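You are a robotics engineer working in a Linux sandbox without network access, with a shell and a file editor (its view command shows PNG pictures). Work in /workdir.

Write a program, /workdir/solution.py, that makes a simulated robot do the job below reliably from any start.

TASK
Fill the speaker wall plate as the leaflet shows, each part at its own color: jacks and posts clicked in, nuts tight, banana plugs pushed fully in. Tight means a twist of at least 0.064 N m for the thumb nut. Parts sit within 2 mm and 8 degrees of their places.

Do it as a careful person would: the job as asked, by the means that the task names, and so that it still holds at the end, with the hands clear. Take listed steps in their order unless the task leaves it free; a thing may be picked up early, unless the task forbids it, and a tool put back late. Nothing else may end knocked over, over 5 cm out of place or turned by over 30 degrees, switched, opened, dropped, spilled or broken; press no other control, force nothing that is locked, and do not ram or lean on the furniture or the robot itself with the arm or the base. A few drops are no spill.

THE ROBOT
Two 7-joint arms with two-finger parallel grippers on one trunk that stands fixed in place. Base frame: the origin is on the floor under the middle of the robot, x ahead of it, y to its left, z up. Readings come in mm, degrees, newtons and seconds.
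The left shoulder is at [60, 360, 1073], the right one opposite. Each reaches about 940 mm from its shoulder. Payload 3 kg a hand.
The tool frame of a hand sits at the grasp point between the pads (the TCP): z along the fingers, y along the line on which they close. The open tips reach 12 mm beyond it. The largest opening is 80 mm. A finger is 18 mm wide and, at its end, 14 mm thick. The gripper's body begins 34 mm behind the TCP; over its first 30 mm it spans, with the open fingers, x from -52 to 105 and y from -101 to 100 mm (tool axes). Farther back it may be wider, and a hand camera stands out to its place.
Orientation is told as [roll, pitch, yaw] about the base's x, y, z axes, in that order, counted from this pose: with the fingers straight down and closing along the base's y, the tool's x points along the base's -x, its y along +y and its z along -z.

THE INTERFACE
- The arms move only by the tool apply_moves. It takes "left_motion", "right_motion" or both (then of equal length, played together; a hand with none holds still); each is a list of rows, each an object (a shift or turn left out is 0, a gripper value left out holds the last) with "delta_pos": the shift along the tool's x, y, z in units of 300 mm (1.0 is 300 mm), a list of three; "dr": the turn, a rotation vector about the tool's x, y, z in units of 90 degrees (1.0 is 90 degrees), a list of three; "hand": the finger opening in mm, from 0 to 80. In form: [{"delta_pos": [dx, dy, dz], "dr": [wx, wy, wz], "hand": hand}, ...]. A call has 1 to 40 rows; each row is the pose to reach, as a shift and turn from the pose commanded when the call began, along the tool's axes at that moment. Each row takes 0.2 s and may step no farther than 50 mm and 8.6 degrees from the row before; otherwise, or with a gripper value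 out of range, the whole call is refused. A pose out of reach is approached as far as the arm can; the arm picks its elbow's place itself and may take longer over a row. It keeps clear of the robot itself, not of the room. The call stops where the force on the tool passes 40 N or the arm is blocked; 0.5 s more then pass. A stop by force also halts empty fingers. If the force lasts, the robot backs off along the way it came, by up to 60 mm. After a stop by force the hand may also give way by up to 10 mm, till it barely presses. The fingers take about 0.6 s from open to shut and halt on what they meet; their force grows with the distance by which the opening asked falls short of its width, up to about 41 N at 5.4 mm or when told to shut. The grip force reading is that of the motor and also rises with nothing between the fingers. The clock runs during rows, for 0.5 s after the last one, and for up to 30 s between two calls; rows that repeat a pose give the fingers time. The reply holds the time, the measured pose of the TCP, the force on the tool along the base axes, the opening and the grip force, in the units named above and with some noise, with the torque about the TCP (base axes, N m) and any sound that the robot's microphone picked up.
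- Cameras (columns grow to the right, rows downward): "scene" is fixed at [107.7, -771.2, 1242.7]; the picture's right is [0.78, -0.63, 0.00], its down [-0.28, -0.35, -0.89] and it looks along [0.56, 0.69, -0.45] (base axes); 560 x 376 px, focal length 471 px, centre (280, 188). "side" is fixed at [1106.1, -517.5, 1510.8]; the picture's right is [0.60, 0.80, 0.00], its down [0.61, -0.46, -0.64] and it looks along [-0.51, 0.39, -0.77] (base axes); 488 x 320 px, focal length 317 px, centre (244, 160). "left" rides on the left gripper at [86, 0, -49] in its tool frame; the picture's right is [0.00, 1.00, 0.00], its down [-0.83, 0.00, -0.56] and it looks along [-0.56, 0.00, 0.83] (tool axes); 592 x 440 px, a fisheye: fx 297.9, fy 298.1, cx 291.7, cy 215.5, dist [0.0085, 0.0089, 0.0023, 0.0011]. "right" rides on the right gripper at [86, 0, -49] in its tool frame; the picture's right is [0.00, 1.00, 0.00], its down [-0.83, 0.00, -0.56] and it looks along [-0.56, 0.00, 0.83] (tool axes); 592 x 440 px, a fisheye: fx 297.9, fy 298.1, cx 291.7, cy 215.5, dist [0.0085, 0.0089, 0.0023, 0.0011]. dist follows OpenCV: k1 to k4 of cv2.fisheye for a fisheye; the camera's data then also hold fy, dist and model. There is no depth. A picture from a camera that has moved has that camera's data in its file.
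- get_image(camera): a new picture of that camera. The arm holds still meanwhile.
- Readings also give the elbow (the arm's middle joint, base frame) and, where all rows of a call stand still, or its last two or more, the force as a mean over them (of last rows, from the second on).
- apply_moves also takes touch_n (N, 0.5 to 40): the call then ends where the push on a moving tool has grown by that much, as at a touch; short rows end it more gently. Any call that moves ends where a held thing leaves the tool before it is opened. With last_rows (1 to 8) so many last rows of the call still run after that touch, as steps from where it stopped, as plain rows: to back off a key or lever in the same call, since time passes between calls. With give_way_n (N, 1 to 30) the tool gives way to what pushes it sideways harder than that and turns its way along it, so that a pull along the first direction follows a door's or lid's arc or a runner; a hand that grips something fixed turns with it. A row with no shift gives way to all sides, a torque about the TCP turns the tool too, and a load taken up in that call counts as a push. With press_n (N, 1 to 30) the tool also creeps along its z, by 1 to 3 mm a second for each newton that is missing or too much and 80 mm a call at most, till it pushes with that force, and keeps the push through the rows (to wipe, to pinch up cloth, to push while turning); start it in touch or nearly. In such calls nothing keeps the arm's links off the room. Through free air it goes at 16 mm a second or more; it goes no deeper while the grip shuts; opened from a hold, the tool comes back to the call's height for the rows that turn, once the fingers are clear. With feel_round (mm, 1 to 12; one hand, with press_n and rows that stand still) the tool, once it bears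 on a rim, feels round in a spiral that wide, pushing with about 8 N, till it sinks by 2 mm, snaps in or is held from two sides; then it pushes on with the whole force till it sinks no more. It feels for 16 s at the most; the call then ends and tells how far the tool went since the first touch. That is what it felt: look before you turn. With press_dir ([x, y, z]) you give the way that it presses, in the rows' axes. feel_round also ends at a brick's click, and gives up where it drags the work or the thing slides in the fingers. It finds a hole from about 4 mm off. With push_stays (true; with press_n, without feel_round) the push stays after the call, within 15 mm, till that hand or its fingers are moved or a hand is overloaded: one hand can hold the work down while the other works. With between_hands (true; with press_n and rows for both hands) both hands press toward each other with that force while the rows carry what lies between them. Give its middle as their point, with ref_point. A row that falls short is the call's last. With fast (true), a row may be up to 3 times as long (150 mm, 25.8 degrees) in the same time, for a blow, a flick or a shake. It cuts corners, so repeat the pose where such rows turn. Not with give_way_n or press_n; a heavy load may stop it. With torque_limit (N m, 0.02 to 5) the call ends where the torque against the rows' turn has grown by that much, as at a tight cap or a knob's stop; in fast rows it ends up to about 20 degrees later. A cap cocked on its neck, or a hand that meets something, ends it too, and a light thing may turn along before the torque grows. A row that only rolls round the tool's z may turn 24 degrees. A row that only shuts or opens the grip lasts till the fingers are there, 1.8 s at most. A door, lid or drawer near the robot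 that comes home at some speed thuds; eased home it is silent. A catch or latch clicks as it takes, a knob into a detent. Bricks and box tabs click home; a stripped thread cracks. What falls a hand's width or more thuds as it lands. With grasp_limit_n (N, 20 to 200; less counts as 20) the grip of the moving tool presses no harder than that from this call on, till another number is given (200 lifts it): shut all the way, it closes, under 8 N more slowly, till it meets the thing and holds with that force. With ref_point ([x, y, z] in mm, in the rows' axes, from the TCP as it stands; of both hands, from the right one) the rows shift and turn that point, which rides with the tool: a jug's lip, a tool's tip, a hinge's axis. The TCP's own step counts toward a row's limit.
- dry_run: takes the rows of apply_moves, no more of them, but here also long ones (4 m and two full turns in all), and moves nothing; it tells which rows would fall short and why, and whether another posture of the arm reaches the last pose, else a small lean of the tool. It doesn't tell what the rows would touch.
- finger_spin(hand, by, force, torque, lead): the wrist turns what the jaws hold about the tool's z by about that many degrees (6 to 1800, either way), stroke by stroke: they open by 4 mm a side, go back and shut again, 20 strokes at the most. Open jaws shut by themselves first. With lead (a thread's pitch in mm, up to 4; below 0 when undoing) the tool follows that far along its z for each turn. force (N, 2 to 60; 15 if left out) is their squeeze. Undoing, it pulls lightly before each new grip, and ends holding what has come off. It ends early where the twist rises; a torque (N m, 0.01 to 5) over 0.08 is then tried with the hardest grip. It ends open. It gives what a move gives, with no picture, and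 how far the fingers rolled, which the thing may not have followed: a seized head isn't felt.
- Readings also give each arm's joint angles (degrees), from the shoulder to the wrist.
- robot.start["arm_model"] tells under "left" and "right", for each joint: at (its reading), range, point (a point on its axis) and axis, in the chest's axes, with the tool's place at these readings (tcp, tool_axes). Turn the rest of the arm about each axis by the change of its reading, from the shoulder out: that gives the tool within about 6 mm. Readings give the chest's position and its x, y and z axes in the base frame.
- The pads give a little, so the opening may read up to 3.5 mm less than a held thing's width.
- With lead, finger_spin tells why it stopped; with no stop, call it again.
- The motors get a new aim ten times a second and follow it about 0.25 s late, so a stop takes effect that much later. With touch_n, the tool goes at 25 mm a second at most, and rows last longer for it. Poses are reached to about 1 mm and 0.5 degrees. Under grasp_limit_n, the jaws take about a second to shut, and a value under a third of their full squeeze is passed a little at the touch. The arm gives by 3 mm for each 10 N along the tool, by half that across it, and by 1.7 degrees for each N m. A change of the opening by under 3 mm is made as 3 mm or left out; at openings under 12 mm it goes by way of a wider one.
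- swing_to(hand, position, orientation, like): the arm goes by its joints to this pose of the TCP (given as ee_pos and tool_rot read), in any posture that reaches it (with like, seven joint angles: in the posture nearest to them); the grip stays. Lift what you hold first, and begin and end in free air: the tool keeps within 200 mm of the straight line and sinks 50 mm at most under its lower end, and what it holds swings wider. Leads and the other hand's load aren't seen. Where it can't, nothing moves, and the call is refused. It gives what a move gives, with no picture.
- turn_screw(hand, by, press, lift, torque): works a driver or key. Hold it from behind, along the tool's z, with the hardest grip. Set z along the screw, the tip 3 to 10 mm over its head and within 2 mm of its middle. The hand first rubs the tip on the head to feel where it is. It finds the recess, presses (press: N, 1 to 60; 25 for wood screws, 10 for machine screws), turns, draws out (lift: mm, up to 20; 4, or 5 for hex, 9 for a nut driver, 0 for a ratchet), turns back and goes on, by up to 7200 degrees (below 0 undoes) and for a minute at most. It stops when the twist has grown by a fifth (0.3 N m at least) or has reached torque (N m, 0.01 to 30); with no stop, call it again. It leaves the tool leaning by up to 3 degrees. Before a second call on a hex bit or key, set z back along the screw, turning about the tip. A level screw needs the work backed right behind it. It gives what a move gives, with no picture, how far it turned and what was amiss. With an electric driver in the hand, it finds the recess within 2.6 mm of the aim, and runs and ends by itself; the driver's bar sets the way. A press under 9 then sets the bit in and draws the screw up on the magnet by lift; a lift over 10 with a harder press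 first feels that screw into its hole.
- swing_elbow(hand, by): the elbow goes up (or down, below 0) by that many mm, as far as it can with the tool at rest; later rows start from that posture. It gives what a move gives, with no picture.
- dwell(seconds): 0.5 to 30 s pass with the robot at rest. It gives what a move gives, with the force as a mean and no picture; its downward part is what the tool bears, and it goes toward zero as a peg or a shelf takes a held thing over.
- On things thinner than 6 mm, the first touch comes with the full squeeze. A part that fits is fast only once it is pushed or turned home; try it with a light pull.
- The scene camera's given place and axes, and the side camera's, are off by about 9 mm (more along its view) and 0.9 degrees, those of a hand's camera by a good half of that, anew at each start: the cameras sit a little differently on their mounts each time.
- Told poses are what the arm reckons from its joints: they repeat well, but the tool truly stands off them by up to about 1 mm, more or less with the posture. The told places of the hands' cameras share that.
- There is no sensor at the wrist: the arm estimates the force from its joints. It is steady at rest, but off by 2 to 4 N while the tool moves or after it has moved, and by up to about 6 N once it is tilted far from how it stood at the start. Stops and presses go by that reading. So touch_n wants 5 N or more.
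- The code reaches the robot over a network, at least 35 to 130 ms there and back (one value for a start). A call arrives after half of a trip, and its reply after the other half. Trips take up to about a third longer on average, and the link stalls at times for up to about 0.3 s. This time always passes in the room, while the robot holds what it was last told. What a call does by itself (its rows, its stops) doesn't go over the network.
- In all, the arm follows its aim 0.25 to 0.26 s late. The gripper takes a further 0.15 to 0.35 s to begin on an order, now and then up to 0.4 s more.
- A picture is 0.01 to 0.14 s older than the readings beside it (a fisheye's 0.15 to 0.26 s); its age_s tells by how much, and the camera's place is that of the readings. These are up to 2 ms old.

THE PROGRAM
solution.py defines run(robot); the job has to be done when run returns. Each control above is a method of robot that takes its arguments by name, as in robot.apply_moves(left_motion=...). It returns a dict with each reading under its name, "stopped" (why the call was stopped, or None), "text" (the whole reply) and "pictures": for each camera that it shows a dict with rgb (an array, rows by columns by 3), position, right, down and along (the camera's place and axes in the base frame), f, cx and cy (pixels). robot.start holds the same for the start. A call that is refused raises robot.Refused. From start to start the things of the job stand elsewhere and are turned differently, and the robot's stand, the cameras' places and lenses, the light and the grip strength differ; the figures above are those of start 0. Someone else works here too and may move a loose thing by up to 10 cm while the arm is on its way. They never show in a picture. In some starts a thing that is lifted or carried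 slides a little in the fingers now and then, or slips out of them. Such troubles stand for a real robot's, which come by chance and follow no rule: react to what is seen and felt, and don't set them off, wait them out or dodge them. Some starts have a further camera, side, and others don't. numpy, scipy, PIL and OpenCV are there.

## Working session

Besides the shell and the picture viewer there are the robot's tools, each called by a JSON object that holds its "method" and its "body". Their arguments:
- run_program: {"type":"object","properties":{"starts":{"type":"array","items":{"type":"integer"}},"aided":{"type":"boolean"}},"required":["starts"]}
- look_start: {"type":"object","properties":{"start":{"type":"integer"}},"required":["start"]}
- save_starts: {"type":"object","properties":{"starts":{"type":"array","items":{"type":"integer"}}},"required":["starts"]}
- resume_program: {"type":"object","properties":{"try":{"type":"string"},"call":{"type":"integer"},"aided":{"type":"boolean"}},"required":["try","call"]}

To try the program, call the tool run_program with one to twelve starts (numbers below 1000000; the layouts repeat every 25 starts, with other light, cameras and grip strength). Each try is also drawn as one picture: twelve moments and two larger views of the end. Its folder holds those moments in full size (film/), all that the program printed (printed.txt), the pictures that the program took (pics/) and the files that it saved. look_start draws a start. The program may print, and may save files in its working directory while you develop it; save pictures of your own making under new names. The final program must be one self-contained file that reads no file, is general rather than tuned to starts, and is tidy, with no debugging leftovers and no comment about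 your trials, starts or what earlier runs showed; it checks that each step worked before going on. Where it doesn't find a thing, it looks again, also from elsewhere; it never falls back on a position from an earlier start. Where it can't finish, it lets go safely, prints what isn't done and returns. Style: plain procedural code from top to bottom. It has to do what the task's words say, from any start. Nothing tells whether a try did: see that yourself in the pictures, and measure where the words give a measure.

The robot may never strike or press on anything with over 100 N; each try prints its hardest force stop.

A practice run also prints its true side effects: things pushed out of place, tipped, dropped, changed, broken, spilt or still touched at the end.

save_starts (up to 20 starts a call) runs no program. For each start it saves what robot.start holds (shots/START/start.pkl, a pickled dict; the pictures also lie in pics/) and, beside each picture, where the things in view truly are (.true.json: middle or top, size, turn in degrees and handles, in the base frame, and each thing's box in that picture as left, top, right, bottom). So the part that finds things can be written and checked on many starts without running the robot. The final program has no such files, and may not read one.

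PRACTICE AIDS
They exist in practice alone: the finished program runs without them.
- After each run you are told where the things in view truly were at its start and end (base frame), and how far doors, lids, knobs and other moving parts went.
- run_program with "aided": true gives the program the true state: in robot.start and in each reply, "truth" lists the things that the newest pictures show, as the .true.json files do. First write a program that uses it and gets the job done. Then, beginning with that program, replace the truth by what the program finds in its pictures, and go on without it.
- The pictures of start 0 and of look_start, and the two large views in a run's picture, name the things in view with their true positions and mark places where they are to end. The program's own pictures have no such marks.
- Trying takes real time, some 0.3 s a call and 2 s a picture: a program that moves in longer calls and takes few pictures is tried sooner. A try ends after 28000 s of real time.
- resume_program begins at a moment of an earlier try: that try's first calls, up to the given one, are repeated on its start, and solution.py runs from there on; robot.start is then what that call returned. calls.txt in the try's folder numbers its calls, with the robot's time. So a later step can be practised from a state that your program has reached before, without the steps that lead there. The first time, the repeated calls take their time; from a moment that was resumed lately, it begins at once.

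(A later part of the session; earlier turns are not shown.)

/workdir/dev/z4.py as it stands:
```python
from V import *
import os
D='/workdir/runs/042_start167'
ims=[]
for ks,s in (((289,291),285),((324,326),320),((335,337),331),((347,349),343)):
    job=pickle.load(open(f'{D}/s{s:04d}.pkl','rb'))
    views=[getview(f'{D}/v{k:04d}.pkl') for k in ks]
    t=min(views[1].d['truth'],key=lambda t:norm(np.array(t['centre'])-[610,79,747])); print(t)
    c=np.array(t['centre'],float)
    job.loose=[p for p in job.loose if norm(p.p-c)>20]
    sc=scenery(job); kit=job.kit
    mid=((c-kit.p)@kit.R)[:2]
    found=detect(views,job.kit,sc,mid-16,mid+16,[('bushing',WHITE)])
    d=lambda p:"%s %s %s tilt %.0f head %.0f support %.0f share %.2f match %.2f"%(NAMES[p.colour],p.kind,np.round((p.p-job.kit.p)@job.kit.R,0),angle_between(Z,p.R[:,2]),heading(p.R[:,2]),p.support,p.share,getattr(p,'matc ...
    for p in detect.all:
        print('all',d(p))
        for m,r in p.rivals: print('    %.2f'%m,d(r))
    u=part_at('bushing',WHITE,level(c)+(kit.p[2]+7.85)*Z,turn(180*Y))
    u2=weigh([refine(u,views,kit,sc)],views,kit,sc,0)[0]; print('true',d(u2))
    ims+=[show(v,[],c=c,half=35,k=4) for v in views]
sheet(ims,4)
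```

View /workdir/v/a.png

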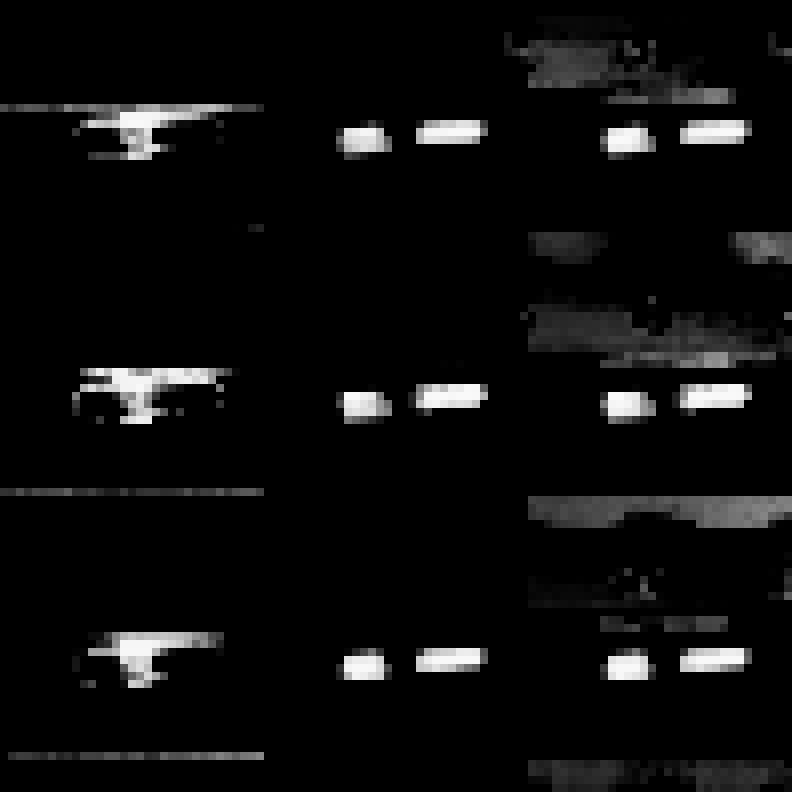

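```bash
cd /workdir/dev && sed -i "s/t=min(views\[1\].d\['truth'\],key/t=min((views[1].d['truth'] or [])+[dict(centre=[613.5,78,747])],key/" z4.py && python3 z4.py
```

```text
{'name': 'insulating bushing', 'centre': [613.0, 78.0, 747.0], 'size': [21.0, 21.0, 14.0], 'yaw': 60.0, 'tilt': 180, 'foot_top_z': [740.0, 755.0]}
all white bushing [ 25. 167.   6.] tilt 0 head 59 support 273 share 0.68 match 0.43
    1.21 white bushing [ 29. 168.   8.] tilt 180 head -166 support 289 share 0.80 match 0.29
    1.37 white bushing [ 25. 167.   6.] tilt 0 head 59 support 273 share 0.68 match 0.43
    1.10 white bushing [ 22. 167.  11.] tilt 90 head -2 support 264 share 0.72 match 0.27
    1.21 white bushing [ 29. 167.  11.] tilt 90 head -177 support 255 share 0.71 match 0.41
    1.16 white bushing [ 28. 170.   9.] tilt 56 head -126 support 251 share 0.64 match 0.37
true white bushing [ 27. 167.   8.] tilt 180 head 1 support 257 share 0.68 match 0.42
{'centre': [613.5, 78, 747]}
all white bushing [ 24. 168.   6.] tilt 0 head -175 support 268 share 0.67 match 0.49
    1.25 white bushing [ 29. 167.   8.] tilt 180 head 174 support 290 share 0.79 match 0.33
    1.41 white bushing [ 24. 168.   6.] tilt 0 head -175 support 268 share 0.67 match 0.49
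    1.17 white bushing [ 28. 168.  11.] tilt 90 head 180 support 255 share 0.72 match 0.37
    1.10 white bushing [ 24. 167.  11.] tilt 90 head 0 support 254 share 0.70 match 0.30
    1.08 white bushing [ 25. 170.  11.] tilt 90 head -62 support 243 share 0.69 match 0.33
true white bushing [ 27. 167.   8.] tilt 180 head -26 support 266 share 0.72 match 0.39
{'name': 'insulating bushing', 'centre': [613.0, 77.0, 747.0], 'size': [21.0, 21.0, 14.0], 'yaw': 60.0, 'tilt': 180, 'foot_top_z': [740.0, 754.0]}
all white bushing [ 33. 167.   6.] tilt 0 head -6 support 261 share 0.66 match 0.51
    1.25 white bushing [ 35. 168.  11.] tilt 90 head -164 support 271 share 0.76 match 0.33
    1.48 white bushing [ 33. 167.   6.] tilt 0 head -6 support 261 share 0.66 match 0.51
    1.24 white bushing [ 29. 167.  11.] tilt 90 head 4 support 253 share 0.72 match 0.39
    1.17 white bushing [ 30. 169.   9.] tilt 56 head -61 support 252 share 0.68 match 0.33
    1.18 white bushing [ 29. 165.   9.] tilt 56 head 48 support 250 share 0.65 match 0.34
true white bushing [ 28. 167.   8.] tilt 180 head 5 support 308 share 0.83 match 0.31
{'name': 'insulating bushing', 'centre': [613.0, 77.0, 747.0], 'size': [21.0, 21.0, 14.0], 'yaw': 60.0, 'tilt': 180, 'foot_top_z': [740.0, 754.0]}
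all white bushing [ 25. 166.   6.] tilt 0 head -173 support 294 share 0.73 match 0.60
    1.60 white bushing [ 25. 166.   6.] tilt 0 head -173 support 294 share 0.73 match 0.60
    1.34 white bushing [ 27. 167.   8.] tilt 180 head 0 support 283 share 0.76 match 0.46
    1.25 white bushing [ 29. 165.   9.] tilt 56 head 152 support 276 share 0.72 match 0.40
    1.18 white bushing [ 27. 169.   9.] tilt 56 head -94 support 263 share 0.70 match 0.37
    1.12 white bushing [ 24. 167.  11.] tilt 90 head -5 support 254 share 0.74 match 0.34
true white bushing [ 27. 167.   8.] tilt 180 head 4 support 291 share 0.77 match 0.44
```

View /workdir/v/a.png

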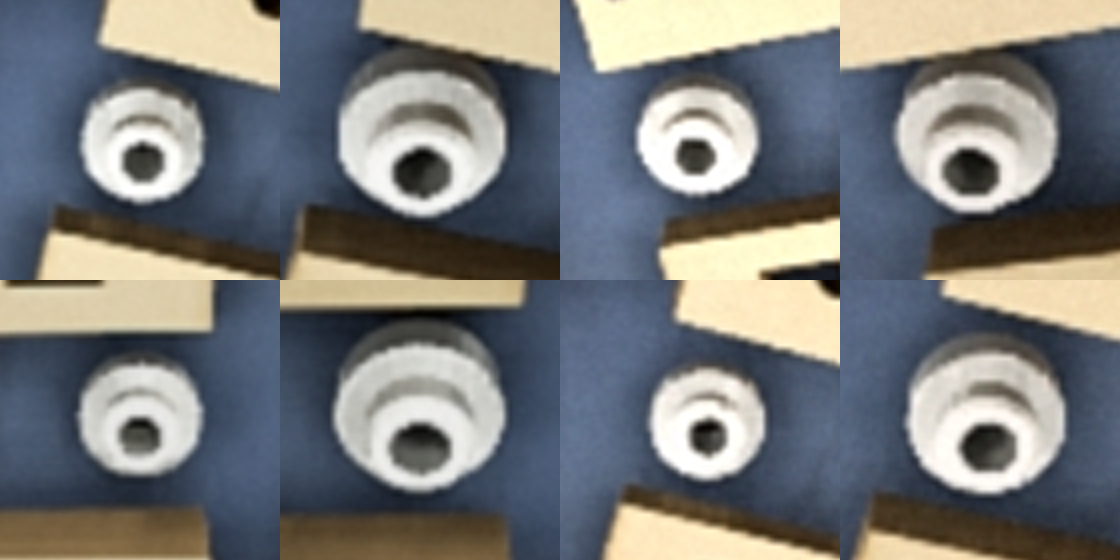

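```bash
cd /workdir && for s in 158 163 168 155 166 151 162; do echo "== $s"; grep -n "SETBACK\|option" runs/042_start$s/log.txt | grep -B1 SETBACK | cut -d: -f2- | cut -c1-170; done; grep -h "tilt 180 yaw" runs/0[34]*/log.txt | grep -v bushing | cut -c1-200 | head
```

```text
== 158
439 t722/1207 option left black post anyhow move [508. 128. 755.] lean 0 twist 24 open 57/45 cost 40.9 room 118
443 t732/1215 SETBACK the fingers closed to 25 mm on a post of 45 mm
--
462 t772/1269 option left black post foot hand over [ 369. -251.  756.] lean 8 twist 35 open 29/17 cost 13.2 room 148
466 t778/1278 SETBACK the post is not where it was
--
527 t885/1425 option right black post foot hand over [ 397. -267.  755.] lean 0 twist 15 open 29/17 cost 11.0 room 86
534 t898/1440 SETBACK the post is no longer between the fingers
--
584 t983/1556 option left black post foot hand over [355. -50. 756.] lean 8 twist 45 open 29/17 cost 12.1 room 231
597 t1009/1593 SETBACK the right hand met something 3 mm before its aim
609 t1042/1649 SETBACK the right hand met something 2 mm before its aim
== 163
387 t680/1113 option right black post anyhow move [431. 173. 758.] lean 16 twist -55 open 54/42 cost 49.4 room 208
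391 t692/1120 SETBACK the fingers closed to 19 mm on a post of 42 mm
--
432 t822/1350 option left red post anyhow move [504. 188. 756.] lean 0 twist 20 open 43/31 cost 62.0 room 130
437 t839/1360 SETBACK the post is no longer between the fingers
--
927 t1617/2499 option right black nut top fit [ 299. -387.  761.] lean 0 twist 6 open 30/18 cost 0.6 room 48
950 t1628/2544 SETBACK the nut cannot be put in as it is held
1261 t1628/2734 SETBACK there is no room to set the nut down
1571 t1628/2923 SETBACK there is no room to set the nut down
1884 t1628/3091 SETBACK there is no room to set the nut down
1886 t1857/3094 SETBACK the right arm cannot get out of the way
1888 t1858/3097 SETBACK the right arm cannot get out of the way
== 168
392 t639/1021 option left black post anyhow move [436. 156. 755.] lean 0 twist -139 open 29/17 cost 35.9 room 189
399 t651/1035 SETBACK the post is no longer between the fingers
== 155
421 t703/1134 option left black post anyhow move [481.  95. 757.] lean 24 twist 30 open 56/44 cost 45.1 room 218
425 t712/1141 SETBACK the fingers closed to 22 mm on a post of 44 mm
--
431 t720/1156 option left black post anyhow move [489.  95. 755.] lean 0 twist 48 open 30/18 cost 42.1 room 179
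438 t734/1175 SETBACK the post is no longer between the fingers
--
922 t1597/2501 option right black plug top fit [ 560. -413.  790.] lean 0 twist 6 open 24/12 cost 0.4 room 59
939 t1628/2556 SETBACK a post was heard to come loose
--
952 t1646/2583 option right black plug top fit [ 558. -322.  790.] lean 0 twist 26 open 25/13 cost 3.4 room 42
975 t1686/2645 SETBACK a post was heard to come loose
--
1066 t1832/2817 option right black plug top fit [ 561. -321.  790.] lean 0 twist -20 open 24/12 cost 3.0 room 73
1080 t1870/2871 SETBACK a post was heard to come loose
== 166
291 t428/718 option right black post foot hand over [538.  15. 756.] lean 0 twist 50 open 29/17 cost 13.0 room 225
297 t436/727 SETBACK the post is no longer between the fingers
--
453 t735/1177 option left red post foot hand over [558. -87. 757.] lean 8 twist 74 open 29/17 cost 11.9 room 243
460 t746/1192 SETBACK the post is no longer between the fingers
--
535 t883/1420 option right red post anyhow move [695. -55. 757.] lean 8 twist 57 open 54/42 cost 50.4 room 79
539 t896/1424 SETBACK the fingers closed to 25 mm on a post of 42 mm
--
561 t943/1488 option left red post foot hand over [555. -92. 756.] lean 0 twist 13 open 29/17 cost 10.3 room 239
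567 t952/1497 SETBACK the post is no longer between the fingers
== 151
547 t941/1475 option right red nut top fit [ 576. -456.  760.] lean 0 twist 11 open 30/18 cost 0.4 room 76
551 t948/1481 SETBACK the fingers closed to 0 mm on a nut of 18 mm
552 t948/1483 option right red nut top fit [ 576. -456.  760.] lean 0 twist 26 open 29/17 cost 2.0 room 76
556 t952/1489 SETBACK the nut is not where it was
== 162
269 t438/697 option left white bushing top fit [571. -63. 760.] lean 0 twist 40 open 33/21 cost 0.9 room 49
273 t444/708 SETBACK the bushing is not where it was
```

```bash
cd /workdir && for s in 158 162 163 168 151 170 155 172 166; do echo "== $s"; grep -B2 -A1 "pressed to" runs/042_start$s/log.txt | tail -4 | sed -e "s/'stops so far[^']*'//" | cut -c1-200;  grep "top of plug" runs/042_start$s/log.txt | tail -1; done
```

```text
== 158
985 t1675/2574   mv r 11 [ 510.7 -142.4  863.4] e [ 4.   1.8 14.8] 0.9 F [0.7, 0.2, 33.7] o 0.0 {'touch_n': 34} []
986 t1676/2577   mv r 4 [ 510.6 -142.4  863.6] e [-0.1  0.   0.2] 0.3 F [1.9, 1.1, 0.5] o 0.0  []
986 t1676/2577 pressed to -0.5
987 t1677/2579   mv r 3 [ 510.4 -142.9  883.3] e [-0.3 -0.5 -0.1] 0.3 F [2.3, 0.8, -1.5] o 0.0  []
984 t1672/2569 top of plug -0.5
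== 162
886 t1512/2232 top of plug -1.0
887 t1515/2236   mv r 11 [ 461.8 -141.7  863.2] e [ 4.   1.9 15. ] 0.9 F [-0.7, -1.4, 3.1] o 0.0 {'touch_n': 34} [, "stopped in row 10 (right hand): the force on the tool changed by as much as was ask
887 t1515/2236 pressed to -1.0
888 t1516/2238   mv r 3 [ 461.3 -141.5  883. ] e [-0.5  0.2 -0.2] 0.7 F [-0.5, -0.9, 0.4] o 0.0  []
886 t1512/2232 top of plug -1.0
== 163
2068 t2143/3449   mv r 11 [ 462.3 -141.7  863.8] e [ 3.9  2.2 14.8] 1.1 F [-0.6, -0.4, 32.2] o 0.0 {'touch_n': 34} []
2069 t2145/3451   mv r 4 [ 462.1 -141.8  864.1] e [-0.2 -0.1  0.3] 0.5 F [-1.0, 1.2, 0.6] o 0.0  []
2069 t2145/3451 pressed to -0.6
2070 t2146/3452   mv r 3 [ 462.1 -141.8  884.2] e [-0.2 -0.1  0.4] 0.5 F [-1.3, 1.0, -0.7] o 0.0  []
2067 t2140/3445 top of plug -0.7
== 168
915 t1542/2314 top of plug -0.7
916 t1544/2319   mv r 11 [ 462.6 -136.8  863.6] e [ 3.7  2.  15. ] 1.2 F [0.7, -2.1, 4.4] o 0.0 {'touch_n': 34} [, "stopped in row 11 (right hand): the force on the tool changed by as much as was aske
916 t1544/2319 pressed to -0.7
917 t1546/2320   mv r 3 [ 462.3 -136.6  882.8] e [-0.3  0.2 -0.8] 0.5 F [1.1, -1.9, 1.3] o 0.0  []
915 t1542/2314 top of plug -0.7
== 151
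829 t1418/2147   mv r 11 [ 711.6 -241.5  863.1] e [ 3.7  0.9 14.6] 1.1 F [3.6, 2.5, 24.8] o 0.0 {'touch_n': 34} ['heard: pop']
830 t1420/2151   mv r 4 [ 711.  -241.3  863.5] e [-0.6  0.2  0.4] 0.1 F [1.0, 1.7, 2.8] o 0.0  ['heard: snap']
830 t1420/2151 pressed to -1.0
831 t1421/2153   mv r 3 [ 711.  -241.8  883.1] e [-0.6 -0.3  0. ] 0.2 F [0.3, 0.8, 0.0] o 0.0  
828 t1416/2141 top of plug -1.0
== 170
897 t1494/2287 top of plug -0.4
898 t1497/2293   mv r 11 [511.  -87.1 863.6] e [ 3.7  2.7 15. ] 1.0 F [-2.2, 0.9, 4.2] o 0.0 {'touch_n': 34} [, "stopped in row 11 (right hand): the force on the tool changed by as much as was asked; 
898 t1497/2293 pressed to -0.4
899 t1498/2294   mv r 3 [511.  -87.5 882.9] e [ 0.  -0.4 -0.7] 0.3 F [-0.5, -0.7, 0.3] o 0.0  []
897 t1494/2287 top of plug -0.4
== 155
1154 t1991/2995   mv r 11 [511.5 -87.9 863.2] e [ 3.6  2.4 14.8] 1.2 F [-1.1, -1.4, 31.0] o 0.0 {'touch_n': 34} []
1155 t1993/2997   mv r 4 [511.2 -88.1 863.6] e [-0.3 -0.2  0.4] 0.1 F [-1.9, -1.5, -3.1] o 0.0  []
1155 t1993/2997 pressed to -0.7
1156 t1994/2998   mv r 3 [511.2 -88.2 883.4] e [-0.3 -0.3  0.2] 0.1 F [-1.8, -1.3, -2.3] o 0.0  []
1153 t1988/2991 top of plug -0.9
== 172
886 t1566/2277   mv r 11 [ 662.2 -241.8  862.9] e [ 4.1  0.9 14.8] 1.0 F [1.2, 0.7, 26.3] o 0.0 {'touch_n': 34} 
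887 t1567/2279   mv r 4 [ 662.1 -241.9  863.2] e [-0.1 -0.1  0.3] 0.2 F [1.1, 0.7, 0.2] o 0.0  
887 t1567/2279 pressed to -1.1
888 t1568/2280   mv r 3 [ 661.9 -242.2  883.2] e [-0.3 -0.4  0.3] 0.2 F [2.1, 1.8, -1.2] o 0.0  
885 t1563/2273 top of plug -1.2
== 166
990 t1630/2473   mv r 11 [ 708.8 -241.4  863.3] e [ 2.9  0.6 14.2] 1.0 F [1.6, -0.5, 24.6] o 0.0 {'touch_n': 34} ['heard: pop']
991 t1632/2475   mv r 3 [ 708.5 -241.2  864.1] e [-0.3  0.2  0.8] 0.3 F [-0.8, -1.8, 3.2] o 0.0  ['heard: snap']
991 t1632/2475 pressed to -1.1
992 t1633/2476   mv r 3 [ 707.7 -241.2  882.9] e [-1.1  0.2 -0.4] 0.4 F [0.4, -0.7, 2.3] o 0.0  
989 t1628/2467 top of plug -1.1
```

```bash
cd /workdir && dev/lg 042_start163 925 953 420 | sed -e "s/'stops so far[^']*'//" | awk 'NR<18 || NR>30'; dev/lg 042_start163 1883 1915 330 | sed -e "s/'stops so far[^']*'//"
```

```text
925 t1617/2497 mv r 3 [ 298.2 -387.6 827. ] e [-0.4 0.1 -0.4] 0.2 F [-0.6, 0.8, 0.1] o 29.9 
926 t1617/2499 again black nut [-187.6 -297.4 0.2] tilt 0 head 0 share 0.73 match 0.84 | true off [-0.8 0.1 -1.8] tilt 0 yaw -148.0
927 t1617/2499 option right black nut top fit [ 299. -387. 761.] lean 0 twist 6 open 30/18 cost 0.6 room 48
928 t1621/2502 mv r 4 [ 298.6 -387.3 790. ] e [-0.1 -0.2 -0.6] 0.3 F [-0.3, 0.2, -1.1] o 29.9 
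929 t1624/2504 mv r 8 [ 299.2 -387.1 760.2] e [ 0.5 -0. -0.4] 0.1 F [-0.5, -0.2, -0.1] o 29.9 {T8} 
930 t1626/2506 mv r 1 [ 299.1 -387.1 760.3] e [ 0.4 -0. -0.3] 0.1 F [-0.6, -0.3, -0.1] o 17.3 {G20} 
931 t1627/2508 mv r 1 [ 299.1 -387.1 760.3] e [ 0.4 -0. -0.3] 0.1 F [-0.6, -0.4, -0.1] o 16.9 {G200} 
932 t1628/2511 mv r 4 [ 299.9 -386.9 804.1] e [ 1.2 0.2 -1.5] 0.2 F [-0.9, 0.3, 0.2] o 16.9 
932 t1628/2511 STEP goals 5 held [None, ('nut', 'fit')]
933 t1628/2513 dry right hand would fall short: row 1, 2 (row 1: joint 4 at its end (1 is at the shoulder); short by 45.0 mm and 0.0 degrees; another posture of the arm reaches the last pose) [-72. -38. 98. 174. 90. 38. -62.]
934 t1628/2514 dry right hand would fall short: row 1, 2 (row 1: joint 4 at its end (1 is at the shoulder); short by 45.0 mm and 0.0 degrees; another posture of the arm reaches the last pose) [-72. -38. 98. 174. 90. 38. -62.]
935 t1628/2515 dry right hand would fall short: row 1, 2 (row 1: joint 4 at its end (1 is at the shoulder); short by 45.0 mm and 0.0 degrees; another posture of the arm reaches the last pose) [-72. -38. 98. 174. 90. 38. -62.]
936 t1628/2517 dry right hand would fall short: row 1, 2 (row 1: joint 4 at its end (1 is at the shoulder); short by 45.0 mm and 0.0 degrees; another posture of the arm reaches the last pose) [-72. -38. 98. 174. 90. 38. -62.]
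937 t1628/2518 dry right hand would fall short: row 1, 2 (row 1: joint 4 at its end (1 is at the shoulder); short by 45.0 mm and 0.0 degrees; another posture of the arm reaches the last pose) [-72. -38. 98. 174. 90. 38. -62.]
938 t1628/2520 dry right hand would fall short: row 1, 2, 3 (row 1: joint 4 at its end (1 is at the shoulder); short by 45.0 mm and 0.0 degrees; another posture of the arm reaches the last pose) [-72. -38. 98. 174. 90. 38. -62.]
939 t1628/2522 dry right hand would fall short: row 1, 2 (row 1: joint 4 at its end (1 is at the shoulder); short by 45.0 mm and 0.0 degrees; another posture of the arm reaches the last pose) [-72. -38. 98. 174. 90. 38. -62.]
940 t1628/2524 dry right hand would fall short: row 1, 2, 3 (row 1: joint 4 at its end (1 is at the shoulder); short by 45.0 mm and 0.0 degrees; another posture of the arm reaches the last pose) [-72. -38. 98. 174. 90. 38. -62.]
952 t1628/2545 dry right hand would fall short: row 1, 2 (row 1: joint 4 at its end (1 is at the shoulder); short by 5.0 mm and 0.0 degrees; another posture of the arm reaches the last pose) [-72. -38. 98. 174. 90. 38. -62.]
953 t1628/2545 dry right hand would fall short: row 1, 2 (row 1: joint 4 at its end (1 is at the shoulder); short by 5.0 mm and 0.0 degrees; another posture of the arm reaches the last pose) [-72. -38. 98. 174. 90. 38. -62.]
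1883 t1628/3090 dry right hand would fall short: row 1, 2 (row 1: joint 4 at its end (1 is at the shoulder); short by 5.0 mm and 0.0 degrees; another posture of the arm reaches the last pose) [-72. -38. 98. 174. 90. 38. -62.]
1884 t1628/3091 dry right hand would fall short: row 1, 2 (row 1: joint 4 at its end (1 is at the shoulder); short by 5.0 mm and 0.0 degrees; another posture of the arm reaches the last pose) [-72. -38. 98. 174. 90. 38. -62.]
1884 t1628/3091 SETBACK there is no room to set the nut down
1884 t1628/3091 STEP goals 5 held [None, ('nut', 'move')]
1885 t1856/3092 swung left [-29. -31. 8. 160. 5. 51. -26.] [ 380. 490. 1001.]
1886 t1857/3094 mv r 16 [ 301.3 -387.3 806.3] e [-148.7 -147.5 -164.7] 0.1 F [-0.6, 1.3, -0.7] o 16.9 ['right hand out of reach, approached as far as the arm can: row 1 (row 1: joint 4 at its end (1 is at the shoulder); short by 5.0 mm and 0.0 degrees)']
1886 t1857/3094 swung right [-71. -42. 97. 174. 90. 42. -61.] [ 301. -387. 806.]
1886 t1857/3094 SETBACK the right arm cannot get out of the way
1886 t1857/3094 STEP goals 5 held [None, ('nut', 'move')]
1887 t1858/3095 swung left [-29. -31. 7. 160. 5. 51. -26.] [ 380. 490. 1001.]
1888 t1858/3097 mv r 16 [ 301.4 -386.9 807.9] e [-148.6 -147.1 -163.1] 0.1 F [-0.4, 0.9, -0.4] o 16.9 ['right hand out of reach, approached as far as the arm can: row 1 (row 1: joint 4 at its end (1 is at the shoulder); short by 3.0 mm and 0.0 degrees)']
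1888 t1858/3097 swung right [-70. -44. 97. 174. 90. 44. -61.] [ 301. -387. 808.]
1888 t1858/3097 SETBACK the right arm cannot get out of the way
1888 t1858/3097 STEP goals 5 held [None, ('nut', 'move')]
1889 t1859/3098 swung left [-29. -31. 7. 160. 5. 51. -26.] [ 380. 490. 1001.]
1890 t1863/3103 mv r 16 [ 450.3 -239.8 971. ] e [ 0.3 -0. 0. ] 0.1 F [-1.0, 1.1, -1.2] o 16.9 
1891 t1866/3108 swung right [ 16. -15. 1. 152. 0. 44. 17.] [ 450. -240. 971.]
1893 t1870/3114 mv r 15 [357.4 -48.6 785. ] e [-1.4 -1.1 -0.1] 0.3 F [-0.6, 1.3, 0.0] o 16.9 
1894 t1874/3121 mv r 22 [357.5 -48.1 760.4] e [-0.6 -0.1 7.3] 0.2 F [-0.9, 1.2, 0.0] o 16.9 {T6} ["stop19 's line, as far along as the tool got"]
1895 t1876/3123 mv r 1 [357.5 -48.1 760.4] e [0. 0. 0.] 0.2 F [-0.8, 1.2, -0.5] o 24.8 {G200} 
1896 t1878/3124 mv r 4 [357.5 -48.2 805.3] e [ 0. -0.1 -0.1] 0.1 F [-1.5, 1.1, -0.7] o 24.8 
1896 t1878/3124 STEP goals 5 held [None, None]
1897 t1878/3125 option right black nut top fit [357. -48. 761.] lean 0 twist -6 open 30/18 cost 0.6 room 229
1898 t1880/3126 mv r 4 [356.8 -49.3 896. ] e [-0.4 -0.9 0.4] 0.3 F [-0.7, 2.2, -0.8] o 29.9 
1900 t1881/3128 mv r 3 [357.1 -48.7 825.7] e [-0.1 -0.3 0.1] 0.3 F [-1.1, 1.3, -0.6] o 29.9 
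1901 t1881/3130 again black nut [-130. 40.5 0. ] tilt 1 head -0 share 0.84 match 0.73 | true off [-0.4 0.4 -1.6] tilt 0 yaw -109.0
1902 t1881/3131 option right black nut top fit [356. -49. 760.] lean 0 twist -91 open 30/18 cost 5.1 room 222
1903 t1886/3134 mv r 20 [356.6 -49.3 790. ] e [ 0.2 0.1 -0.3] 0.4 F [-2.1, 0.9, -0.6] o 29.9 
1904 t1888/3136 mv r 8 [356.8 -49.5 760.7] e [ 0.4 -0.1 0.4] 0.2 F [-1.6, 1.1, -0.3] o 29.9 {T8} 
1905 t1890/3137 mv r 1 [356.8 -49.5 760.8] e [ 0.4 -0.1 0.5] 0.2 F [-1.7, 1.2, -0.5] o 17.3 {G20} 
1906 t1892/3139 mv r 1 [356.8 -49.5 760.7] e [ 0.4 -0.1 0.4] 0.2 F [-1.6, 0.9, -0.5] o 16.9 {G200} 
1907 t1893/3141 mv r 4 [356.5 -49.6 805. ] e [ 0.1 -0.2 -0.3] 0.2 F [-1.2, 0.1, -0.3] o 16.9 
1907 t1893/3141 STEP goals 5 held [None, ('nut', 'fit')]
1909 t1896/3147 mv r 11 [ 462.5 -141.8 857.9] e [-0.3 0.1 0.3] 0.2 F [-1.1, 1.7, 0.2] o 16.9 
1910 t1896/3149 fits [(np.float64(0.6), array([-0.3, 0.3, -0.6])), (np.float64(0.55), array([-0.7, 0.3, -0.2])), (np.float64(0.11), array([-0.3, 0.3, 4. ]))]
1910 t1896/3149 held nut match 0.60 shift [-0.28 0.33 -0.56] turn [ 0.05 -1.34 0. ] tilt 1 | true off [-0.3 -0.6 -1.4] tilt 0 yaw -84.0
1910 t1896/3149 marks 0.94 [0.46 0.18 0.16] [ 0.02 -0.01 0.01]
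1911 t1898/3152 mv r 2 [ 463.7 -142.3 840.6] e [ 0.4 -0.2 0.5] 0.4 F [-1.8, 2.3, 0.2] o 16.9 
1912 t1899/3153 mv r 2 [ 463.6 -142.2 839.3] e [ 0.3 -0.1 -0.3] 0.4 F [-2.0, 2.4, 0.3] o 16.9 
1913 t1902/3159 mv r 16 [ 463.1 -142.1 826.1] e [-0.4 0.1 9.5] 0.4 F [-1.8, 2.7, -0.4] o 16.9 {T6} ["stop12 's line, as far along as the tool got"]
1913 t1902/3159 lowered 3.5 [-0.2 0.02 0. ]
1914 t1903/3161 mv r 1 [ 463.8 -141.5 826.1] e [0.7 0.6 0. ] 0.4 F [-1.6, 2.1, -0.2] o 24.8 {G200} 
1915 t1904/3162 mv r 3 [ 463.6 -141.7 854.3] e [0.5 0.4 0.2] 0.4 F [-1.2, 1.2, -0.2] o 24.8 
1915 t1904/3162 STEP goals 5 held [None, None]
```

```bash
cd /workdir && dev/lg 042_start155 922 1000 200 | sed -e "s/'stops so far[^']*'//; s/np.float64//g" | cut -c1-150
```

```text
922 t1597/2501 option right black plug top fit [ 560. -413. 790.] lean 0 twist 6 open 24/12 cost 0.4 room 59
923 t1599/2502 mv r 2 [ 559.2 -412.8 820. ] e [-0.6 0.1 0.3] 0.1 F [-1.7, -0.3, -0.7] o 24.9 []
924 t1601/2505 mv r 8 [ 560.2 -413. 789.6] e [ 0.4 -0.1 -0.1] 0.1 F [-0.2, -0.7, -0.6] o 24.9 {T8} []
925 t1602/2507 mv r 1 [ 560.1 -413.3 789.8] e [ 0.3 -0.4 0.1] 0.1 F [-0.6, -0.5, -1.0] o 12.0 {G20} []
926 t1604/2509 mv r 1 [ 560.1 -413.3 789.8] e [ 0.3 -0.4 0.1] 0.1 F [-0.6, -0.4, -1.0] o 11.8 {G200} []
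927 t1605/2512 mv r 4 [ 559.6 -412.7 834.6] e [-0.2 0.2 -0.1] 0.1 F [-1.8, -0.6, -1.8] o 11.8 []
927 t1605/2512 STEP goals 1 held [None, ('plug', 'fit')]
929 t1613/2524 mv r 23 [513. -88. 886.7] e [ 1.3 -0.1 0.4] 0.2 F [-2.8, -0.3, -1.2] o 11.8 []
930 t1613/2526 fits [((0.23), array([ 0.1, 0. , -0.2])), ((0.19), array([-0.6, 0.2, 1.1])), ((0.14), array([0.2, 0.5, 5.5]))]
930 t1613/2526 held plug match 0.23 shift [ 0.05 0.01 -0.2 ] turn [-0.03 0.12 0. ] tilt 0 | true off [ 0.4 0.2 -0.9] tilt 0 yaw 130.0
930 t1613/2526 marks 0.94 [ 0.63 -0.26 0.27] [ 0. 0. -0.02]
931 t1614/2528 mv r 2 [513. -87.8 872.4] e [0.6 0.4 0.1] 0.3 F [-0.6, -0.9, -0.4] o 11.8 []
932 t1615/2530 mv r 2 [512.5 -88.7 872.4] e [ 0.1 -0.5 0.6] 0.2 F [-0.5, -0.8, -1.2] o 11.8 []
933 t1616/2531 mv r 2 [512.8 -87.8 871.2] e [ 0.4 0.4 -0.1] 0.2 F [-1.0, -0.7, -0.4] o 11.8 []
934 t1617/2533 mv r 2 [512.5 -89. 871.2] e [ 0.1 -0.8 0.4] 0.3 F [-0.9, -1.0, -1.1] o 11.8 []
935 t1619/2536 mv r 19 [512.7 -89.1 865.9] e [ 0.3 -0.5 22.6] 0.1 F [-2.3, -0.7, -1.9] o 11.8 {T6} [, "stop6 's line, as far along as the tool got"]
936 t1620/2539 mv r 16 [512.5 -88.6 863.3] e [-0.2 0.5 20. ] 0.1 F [-2.3, -1.1, 0.1] o 11.8 {T6} [, "stop4 's line, as far along as the tool got"]
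937 t1622/2541 mv r 14 [512.5 -88.4 863.1] e [ 0. 0.2 19.8] 0.1 F [-1.8, -0.7, -0.1] o 11.8 {T6} [, "stop4 's line, as far along as the tool got"]
937 t1622/2541 lowered 13.8 [-0. -0.18 0. ]
938 t1627/2552 mv r 3 [514.5 -87.1 848.7] e [ 2. 1.3 -14.4] 0.2 F [-2.6, -0.6, -1.3] o 11.8 {'press_n': 6, 'feel_round': 3} ['the right tool went sinc
939 t1628/2556 mv r 4 [515.2 -87.4 848.7] e [ 0.7 -0.3 5.4] 0.3 F [-1.8, -1.1, -0.7] o 11.8 {T6} [, "stop4 's line, as far along as the tool got"]
939 t1628/2556 felt -0.6 [ 2.75 0.92 -0. ]
939 t1628/2556 SETBACK a post was heard to come loose
939 t1628/2556 STEP goals 1 held [None, ('plug', 'fit')]
941 t1633/2563 mv r 19 [ 559.6 -320.1 813.4] e [-0.2 1.1 -1.2] 0.4 F [-1.8, -0.6, -2.2] o 11.8 ['heard: snap', ]
942 t1634/2564 mv r 2 [ 559.2 -321.3 812.2] e [-0.6 -0.1 -0.4] 0.4 F [-1.0, 0.3, -1.8] o 11.8 []
943 t1635/2566 mv r 2 [ 559.8 -321.4 811.1] e [ 0. -0.2 -1. ] 0.2 F [-1.5, 0.6, -1.6] o 11.8 []
944 t1639/2571 mv r 19 [ 560.2 -321.7 791.3] e [ 0.4 -0.4 7.7] 0.1 F [-1.5, -0.3, 0.9] o 11.8 {T6} [, "stop16 's line, as far along as the tool got"]
944 t1639/2571 lowered 1.7 [ 0.34 -0.51 0. ]
945 t1640/2572 mv r 1 [ 560.2 -321.7 791.3] e [0. 0. 0.] 0.1 F [-1.5, -0.1, 0.9] o 19.6 {G200} []
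946 t1642/2574 mv r 4 [ 559.9 -321.6 836. ] e [-0.3 0.1 -0.3] 0.1 F [-1.6, 0.6, -2.5] o 19.6 []
946 t1642/2574 STEP goals 1 held [None, None]
947 t1642/2574 option right black plug top fit [ 560. -322. 791.] lean 0 twist 41 open 24/12 cost 1.4 room 39
948 t1645/2577 mv r 12 [ 559.7 -321.6 926.7] e [-0.2 0.1 0.3] 0.4 F [-1.3, -1.9, -1.8] o 24.6 []
950 t1646/2580 mv r 3 [ 560. -321.4 856. ] e [ 0.1 0.3 -0.4] 0.4 F [-1.5, -0.3, -1.1] o 24.6 []
951 t1646/2582 again black plug [ 24. -180.9 19.6] tilt 4 head -0 share 0.73 match 0.73 | true off [ 0.2 -0.6 0.6] tilt 0 yaw 90.0
952 t1646/2583 option right black plug top fit [ 558. -322. 790.] lean 0 twist 26 open 25/13 cost 3.4 room 42
953 t1648/2584 mv r 3 [ 557.9 -322.5 819.9] e [ 0. -0. 0.3] 0.4 F [-1.9, 1.1, -0.4] o 24.6 []
954 t1650/2586 mv r 8 [ 557.9 -322.6 789.8] e [ 0. -0.1 0.2] 0.1 F [-1.6, -1.5, -0.5] o 24.6 {T8} []
955 t1652/2587 mv r 1 [ 557.8 -322.7 789.4] e [-0.1 -0.2 -0.2] 0.1 F [-1.9, -1.3, -0.6] o 12.0 {G20} []
956 t1653/2589 mv r 1 [ 557.8 -322.7 789.4] e [-0.1 -0.2 -0.2] 0.1 F [-1.7, -1.1, -0.8] o 11.8 {G200} []
957 t1654/2591 mv r 4 [ 558. -322.6 834.1] e [ 0.1 -0.1 -0.5] 0.1 F [-1.4, -1.1, -2.0] o 11.8 []
957 t1654/2591 STEP goals 1 held [None, ('plug', 'fit')]
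959 t1660/2599 mv r 17 [510.8 -88.4 886.3] e [-0.6 -0.1 -0.1] 0.2 F [-2.1, -1.2, -1.4] o 11.8 []
960 t1660/2601 fits [((0.4), array([ 0. , 0.3, -0.2])), ((0.26), array([0.1, 0.3, 2.9])), ((0.15), array([-0.1, 0.2, 4.9]))]
960 t1660/2601 held plug match 0.40 shift [ 0.02 0.3 -0.16] turn [ 0.03 -0.01 0. ] tilt 0 | true off [ 0.4 0. -0.4] tilt 3 yaw 120.0
960 t1660/2602 marks 0.94 [0.11 0.16 0.1 ] [ 0. -0. 0.]
961 t1661/2603 mv r 2 [511.6 -88.5 872.3] e [-0.1 -0.2 0. ] 0.1 F [-2.1, -0.5, -0.5] o 11.8 []
962 t1663/2606 mv r 20 [512.1 -88. 865.2] e [ 0.4 0.4 21.9] 0.1 F [-0.4, -0.2, 0.9] o 11.8 {T6} [, "stop8 's line, as far along as the tool got"]
963 t1664/2608 mv r 15 [512. -88.3 865.4] e [-0.1 -0.3 22.1] 0.1 F [-0.3, 0.6, -0.4] o 11.8 {T6} [, "stop4 's line, as far along as the tool got"]
963 t1664/2608 lowered 16.1 [0.25 0.05 0. ]
964 t1669/2617 mv r 3 [512.4 -88.8 848.4] e [ 0.4 -0.5 -17. ] 0.1 F [-0.7, -0.9, -0.9] o 11.8 {'press_n': 6, 'feel_round': 3} ['the right tool went si
965 t1670/2620 mv r 4 [512.4 -88.8 848.4] e [0. 0. 5.1] 0.1 F [-1.7, -1.4, -0.3] o 11.8 {T6} [, "stop4 's line, as far along as the tool got"]
965 t1670/2620 felt -0.9 [ 0.65 -0.45 -0. ]
966 t1671/2622 mv r 1 [512.4 -88.7 848.4] e [0. 0.1 0. ] 0.1 F [-1.3, -1.5, -0.7] o 19.9 {G200} []
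967 t1672/2623 mv r 3 [512.4 -89. 876.3] e [ 0. -0.2 -0.1] 0.1 F [-2.3, 0.0, -2.1] o 19.9 []
967 t1672/2623 STEP goals 1 held [None, None]
969 t1674/2624 mv r 2 [511.2 -88.5 890.4] e [-0.3 -0.4 -0.2] 0.2 F [-2.6, -0.3, -0.9] o 0.0 []
970 t1674/2626 marks 0.93 [ 0.21 0.26 -0.02] [-0. -0. 0.]
971 t1675/2627 mv r 2 [511.5 -87.7 890.1] e [-0.2 0.2 0.5] 0.1 F [-1.5, -0.5, -1.4] o 0.0 []
972 t1680/2632 mv r 22 [512.2 -87.6 862.9] e [0.6 0.2 4.8] 0.0 F [-2.2, -0.7, -0.1] o 0.0 {T5} [, "stop21 's line, as far along as the tool got"]
972 t1680/2632 top of plug -1.2
973 t1683/2640 mv r 11 [511.3 -88. 862.6] e [ 3. 1.9 14.7] 1.0 F [-0.8, -0.4, 29.4] o 0.0 {T34} ['heard: pop', ]
974 t1684/2644 mv r 4 [511. -88.3 863. ] e [-0.3 -0.3 0.4] 0.2 F [-1.3, -0.2, 1.5] o 0.0 []
974 t1684/2644 pressed to -1.1
975 t1686/2645 mv r 3 [510.4 -88.2 882.3] e [-0.9 -0.2 -0.3] 0.1 F [-0.8, -0.3, -2.7] o 0.0 []
975 t1686/2645 SETBACK a post was heard to come loose
975 t1686/2645 STEP goals 1 held [None, None]
976 t1689/2648 mv r 15 [ 378.6 -490.1 1000.1] e [-1.4 -0.1 -0.2] 0.2 F [-1.3, -0.3, -2.2] o 0.0 []
978 t1693/2651 mv r 14 [510.6 -88.3 874.4] e [-0.9 -0.2 0.3] 0.2 F [-0.5, -0.5, -0.9] o 24.1 []
979 t1693/2653 marks 0.83 [0.12 0.12 0.23] [-0. 0. 0.04]
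980 t1695/2654 mv r 7 [511.6 -88.2 849.4] e [ 0. -0.2 0.1] 0.1 F [-1.3, -0.9, -0.3] o 24.1 {T8} []
981 t1697/2656 mv r 1 [511.6 -88.2 849.4] e [ 0. -0.2 0.1] 0.1 F [-1.2, -0.7, -0.3] o 12.0 {G20} []
982 t1698/2658 mv r 1 [511.6 -88.2 849.3] e [ 0. -0.2 -0. ] 0.1 F [-1.2, -0.9, -0.4] o 11.8 {G200} []
983 t1699/2660 mv r 4 [511.3 -87.6 894.7] e [-0.3 0.4 0.4] 0.1 F [-1.9, -1.2, -2.0] o 11.8 []
983 t1699/2660 STEP goals 1 held [None, ('plug', 'move')]
985 t1705/2669 mv r 18 [ 559.8 -321.2 813.9] e [ 0.3 0. -0.7] 0.1 F [-2.2, -0.3, -0.8] o 11.8 []
986 t1706/2670 mv r 2 [ 559.6 -321. 812.4] e [ 0.1 0.2 -0.2] 0.1 F [-1.5, 0.7, -0.5] o 11.8 []
987 t1710/2677 mv r 20 [ 560.3 -321. 790.1] e [0.8 0.1 6.5] 0.2 F [-2.1, -0.1, -0.2] o 11.8 {T6} [, "stop17 's line, as far along as the tool got"]
987 t1710/2677 lowered 0.5 [0.81 0.23 0. ]
988 t1712/2678 mv r 1 [ 560.2 -321. 790. ] e [-0.1 0. -0.1] 0.4 F [-1.5, 0.4, -0.6] o 19.6 {G200} []
989 t1713/2679 mv r 4 [ 559.9 -321.1 834.8] e [-0.4 -0.1 -0.3] 0.4 F [-2.2, -0.8, -1.3] o 19.6 []
989 t1713/2679 STEP goals 1 held [None, None]
990 t1716/2682 mv r 12 [ 379.7 -490. 1000.3] e [-0.3 0. -0. ] 0.2 F [-1.1, -1.4, -1.2] o 19.6 []
992 t1721/2687 mv l 23 [510.3 -88.6 832.5] e [-1.2 -0.5 -0.8] 0.2 F [0.2, -0.2, 1.1] o 25.2 []
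993 t1721/2689 marks 0.78 [0.15 0.04 0.08] [-0.01 -0.01 0.03]
994 t1724/2691 mv l 7 [511.4 -87.8 808.2] e [-0.2 0.3 -0.2] 0.1 F [0.5, 0.7, -0.1] o 25.2 {T8} []
995 t1725/2692 mv l 1 [511.5 -87.8 808.2] e [-0.1 0.3 -0.2] 0.1 F [0.6, 0.8, 0.0] o 17.4 {G20} []
996 t1726/2693 mv l 1 [511.5 -87.8 808.2] e [-0.1 0.3 -0.2] 0.1 F [0.5, 0.6, 0.1] o 17.4 {G200} []
997 t1727/2695 mv l 2 [511.4 -87.9 814. ] e [-0.2 0.2 -0.4] 0.1 F [1.1, -0.5, -1.6] o 17.4 []
998 t1728/2698 mv l 7 [511.6 -88. 809.4] e [0.1 0. 5.2] 0.1 F [1.0, -0.3, -1.0] o 17.4 {T6} [, "stop5 's line, as far along as the tool got"]
999 t1731/2704 mv l 11 [511.3 -88.4 806.6] e [ 2. -2.7 12.2] 0.7 F [1.8, 0.0, -4.9] o 17.4 {T26} ['heard: snap', , "stop11 's line, as far along as th
1000 t1732/2705 mv l 1 [511.8 -88.7 808.2] e [ 0.5 -0.3 1.6] 0.3 F [0.7, 1.1, -1.6] o 26.3 {G200} []
```

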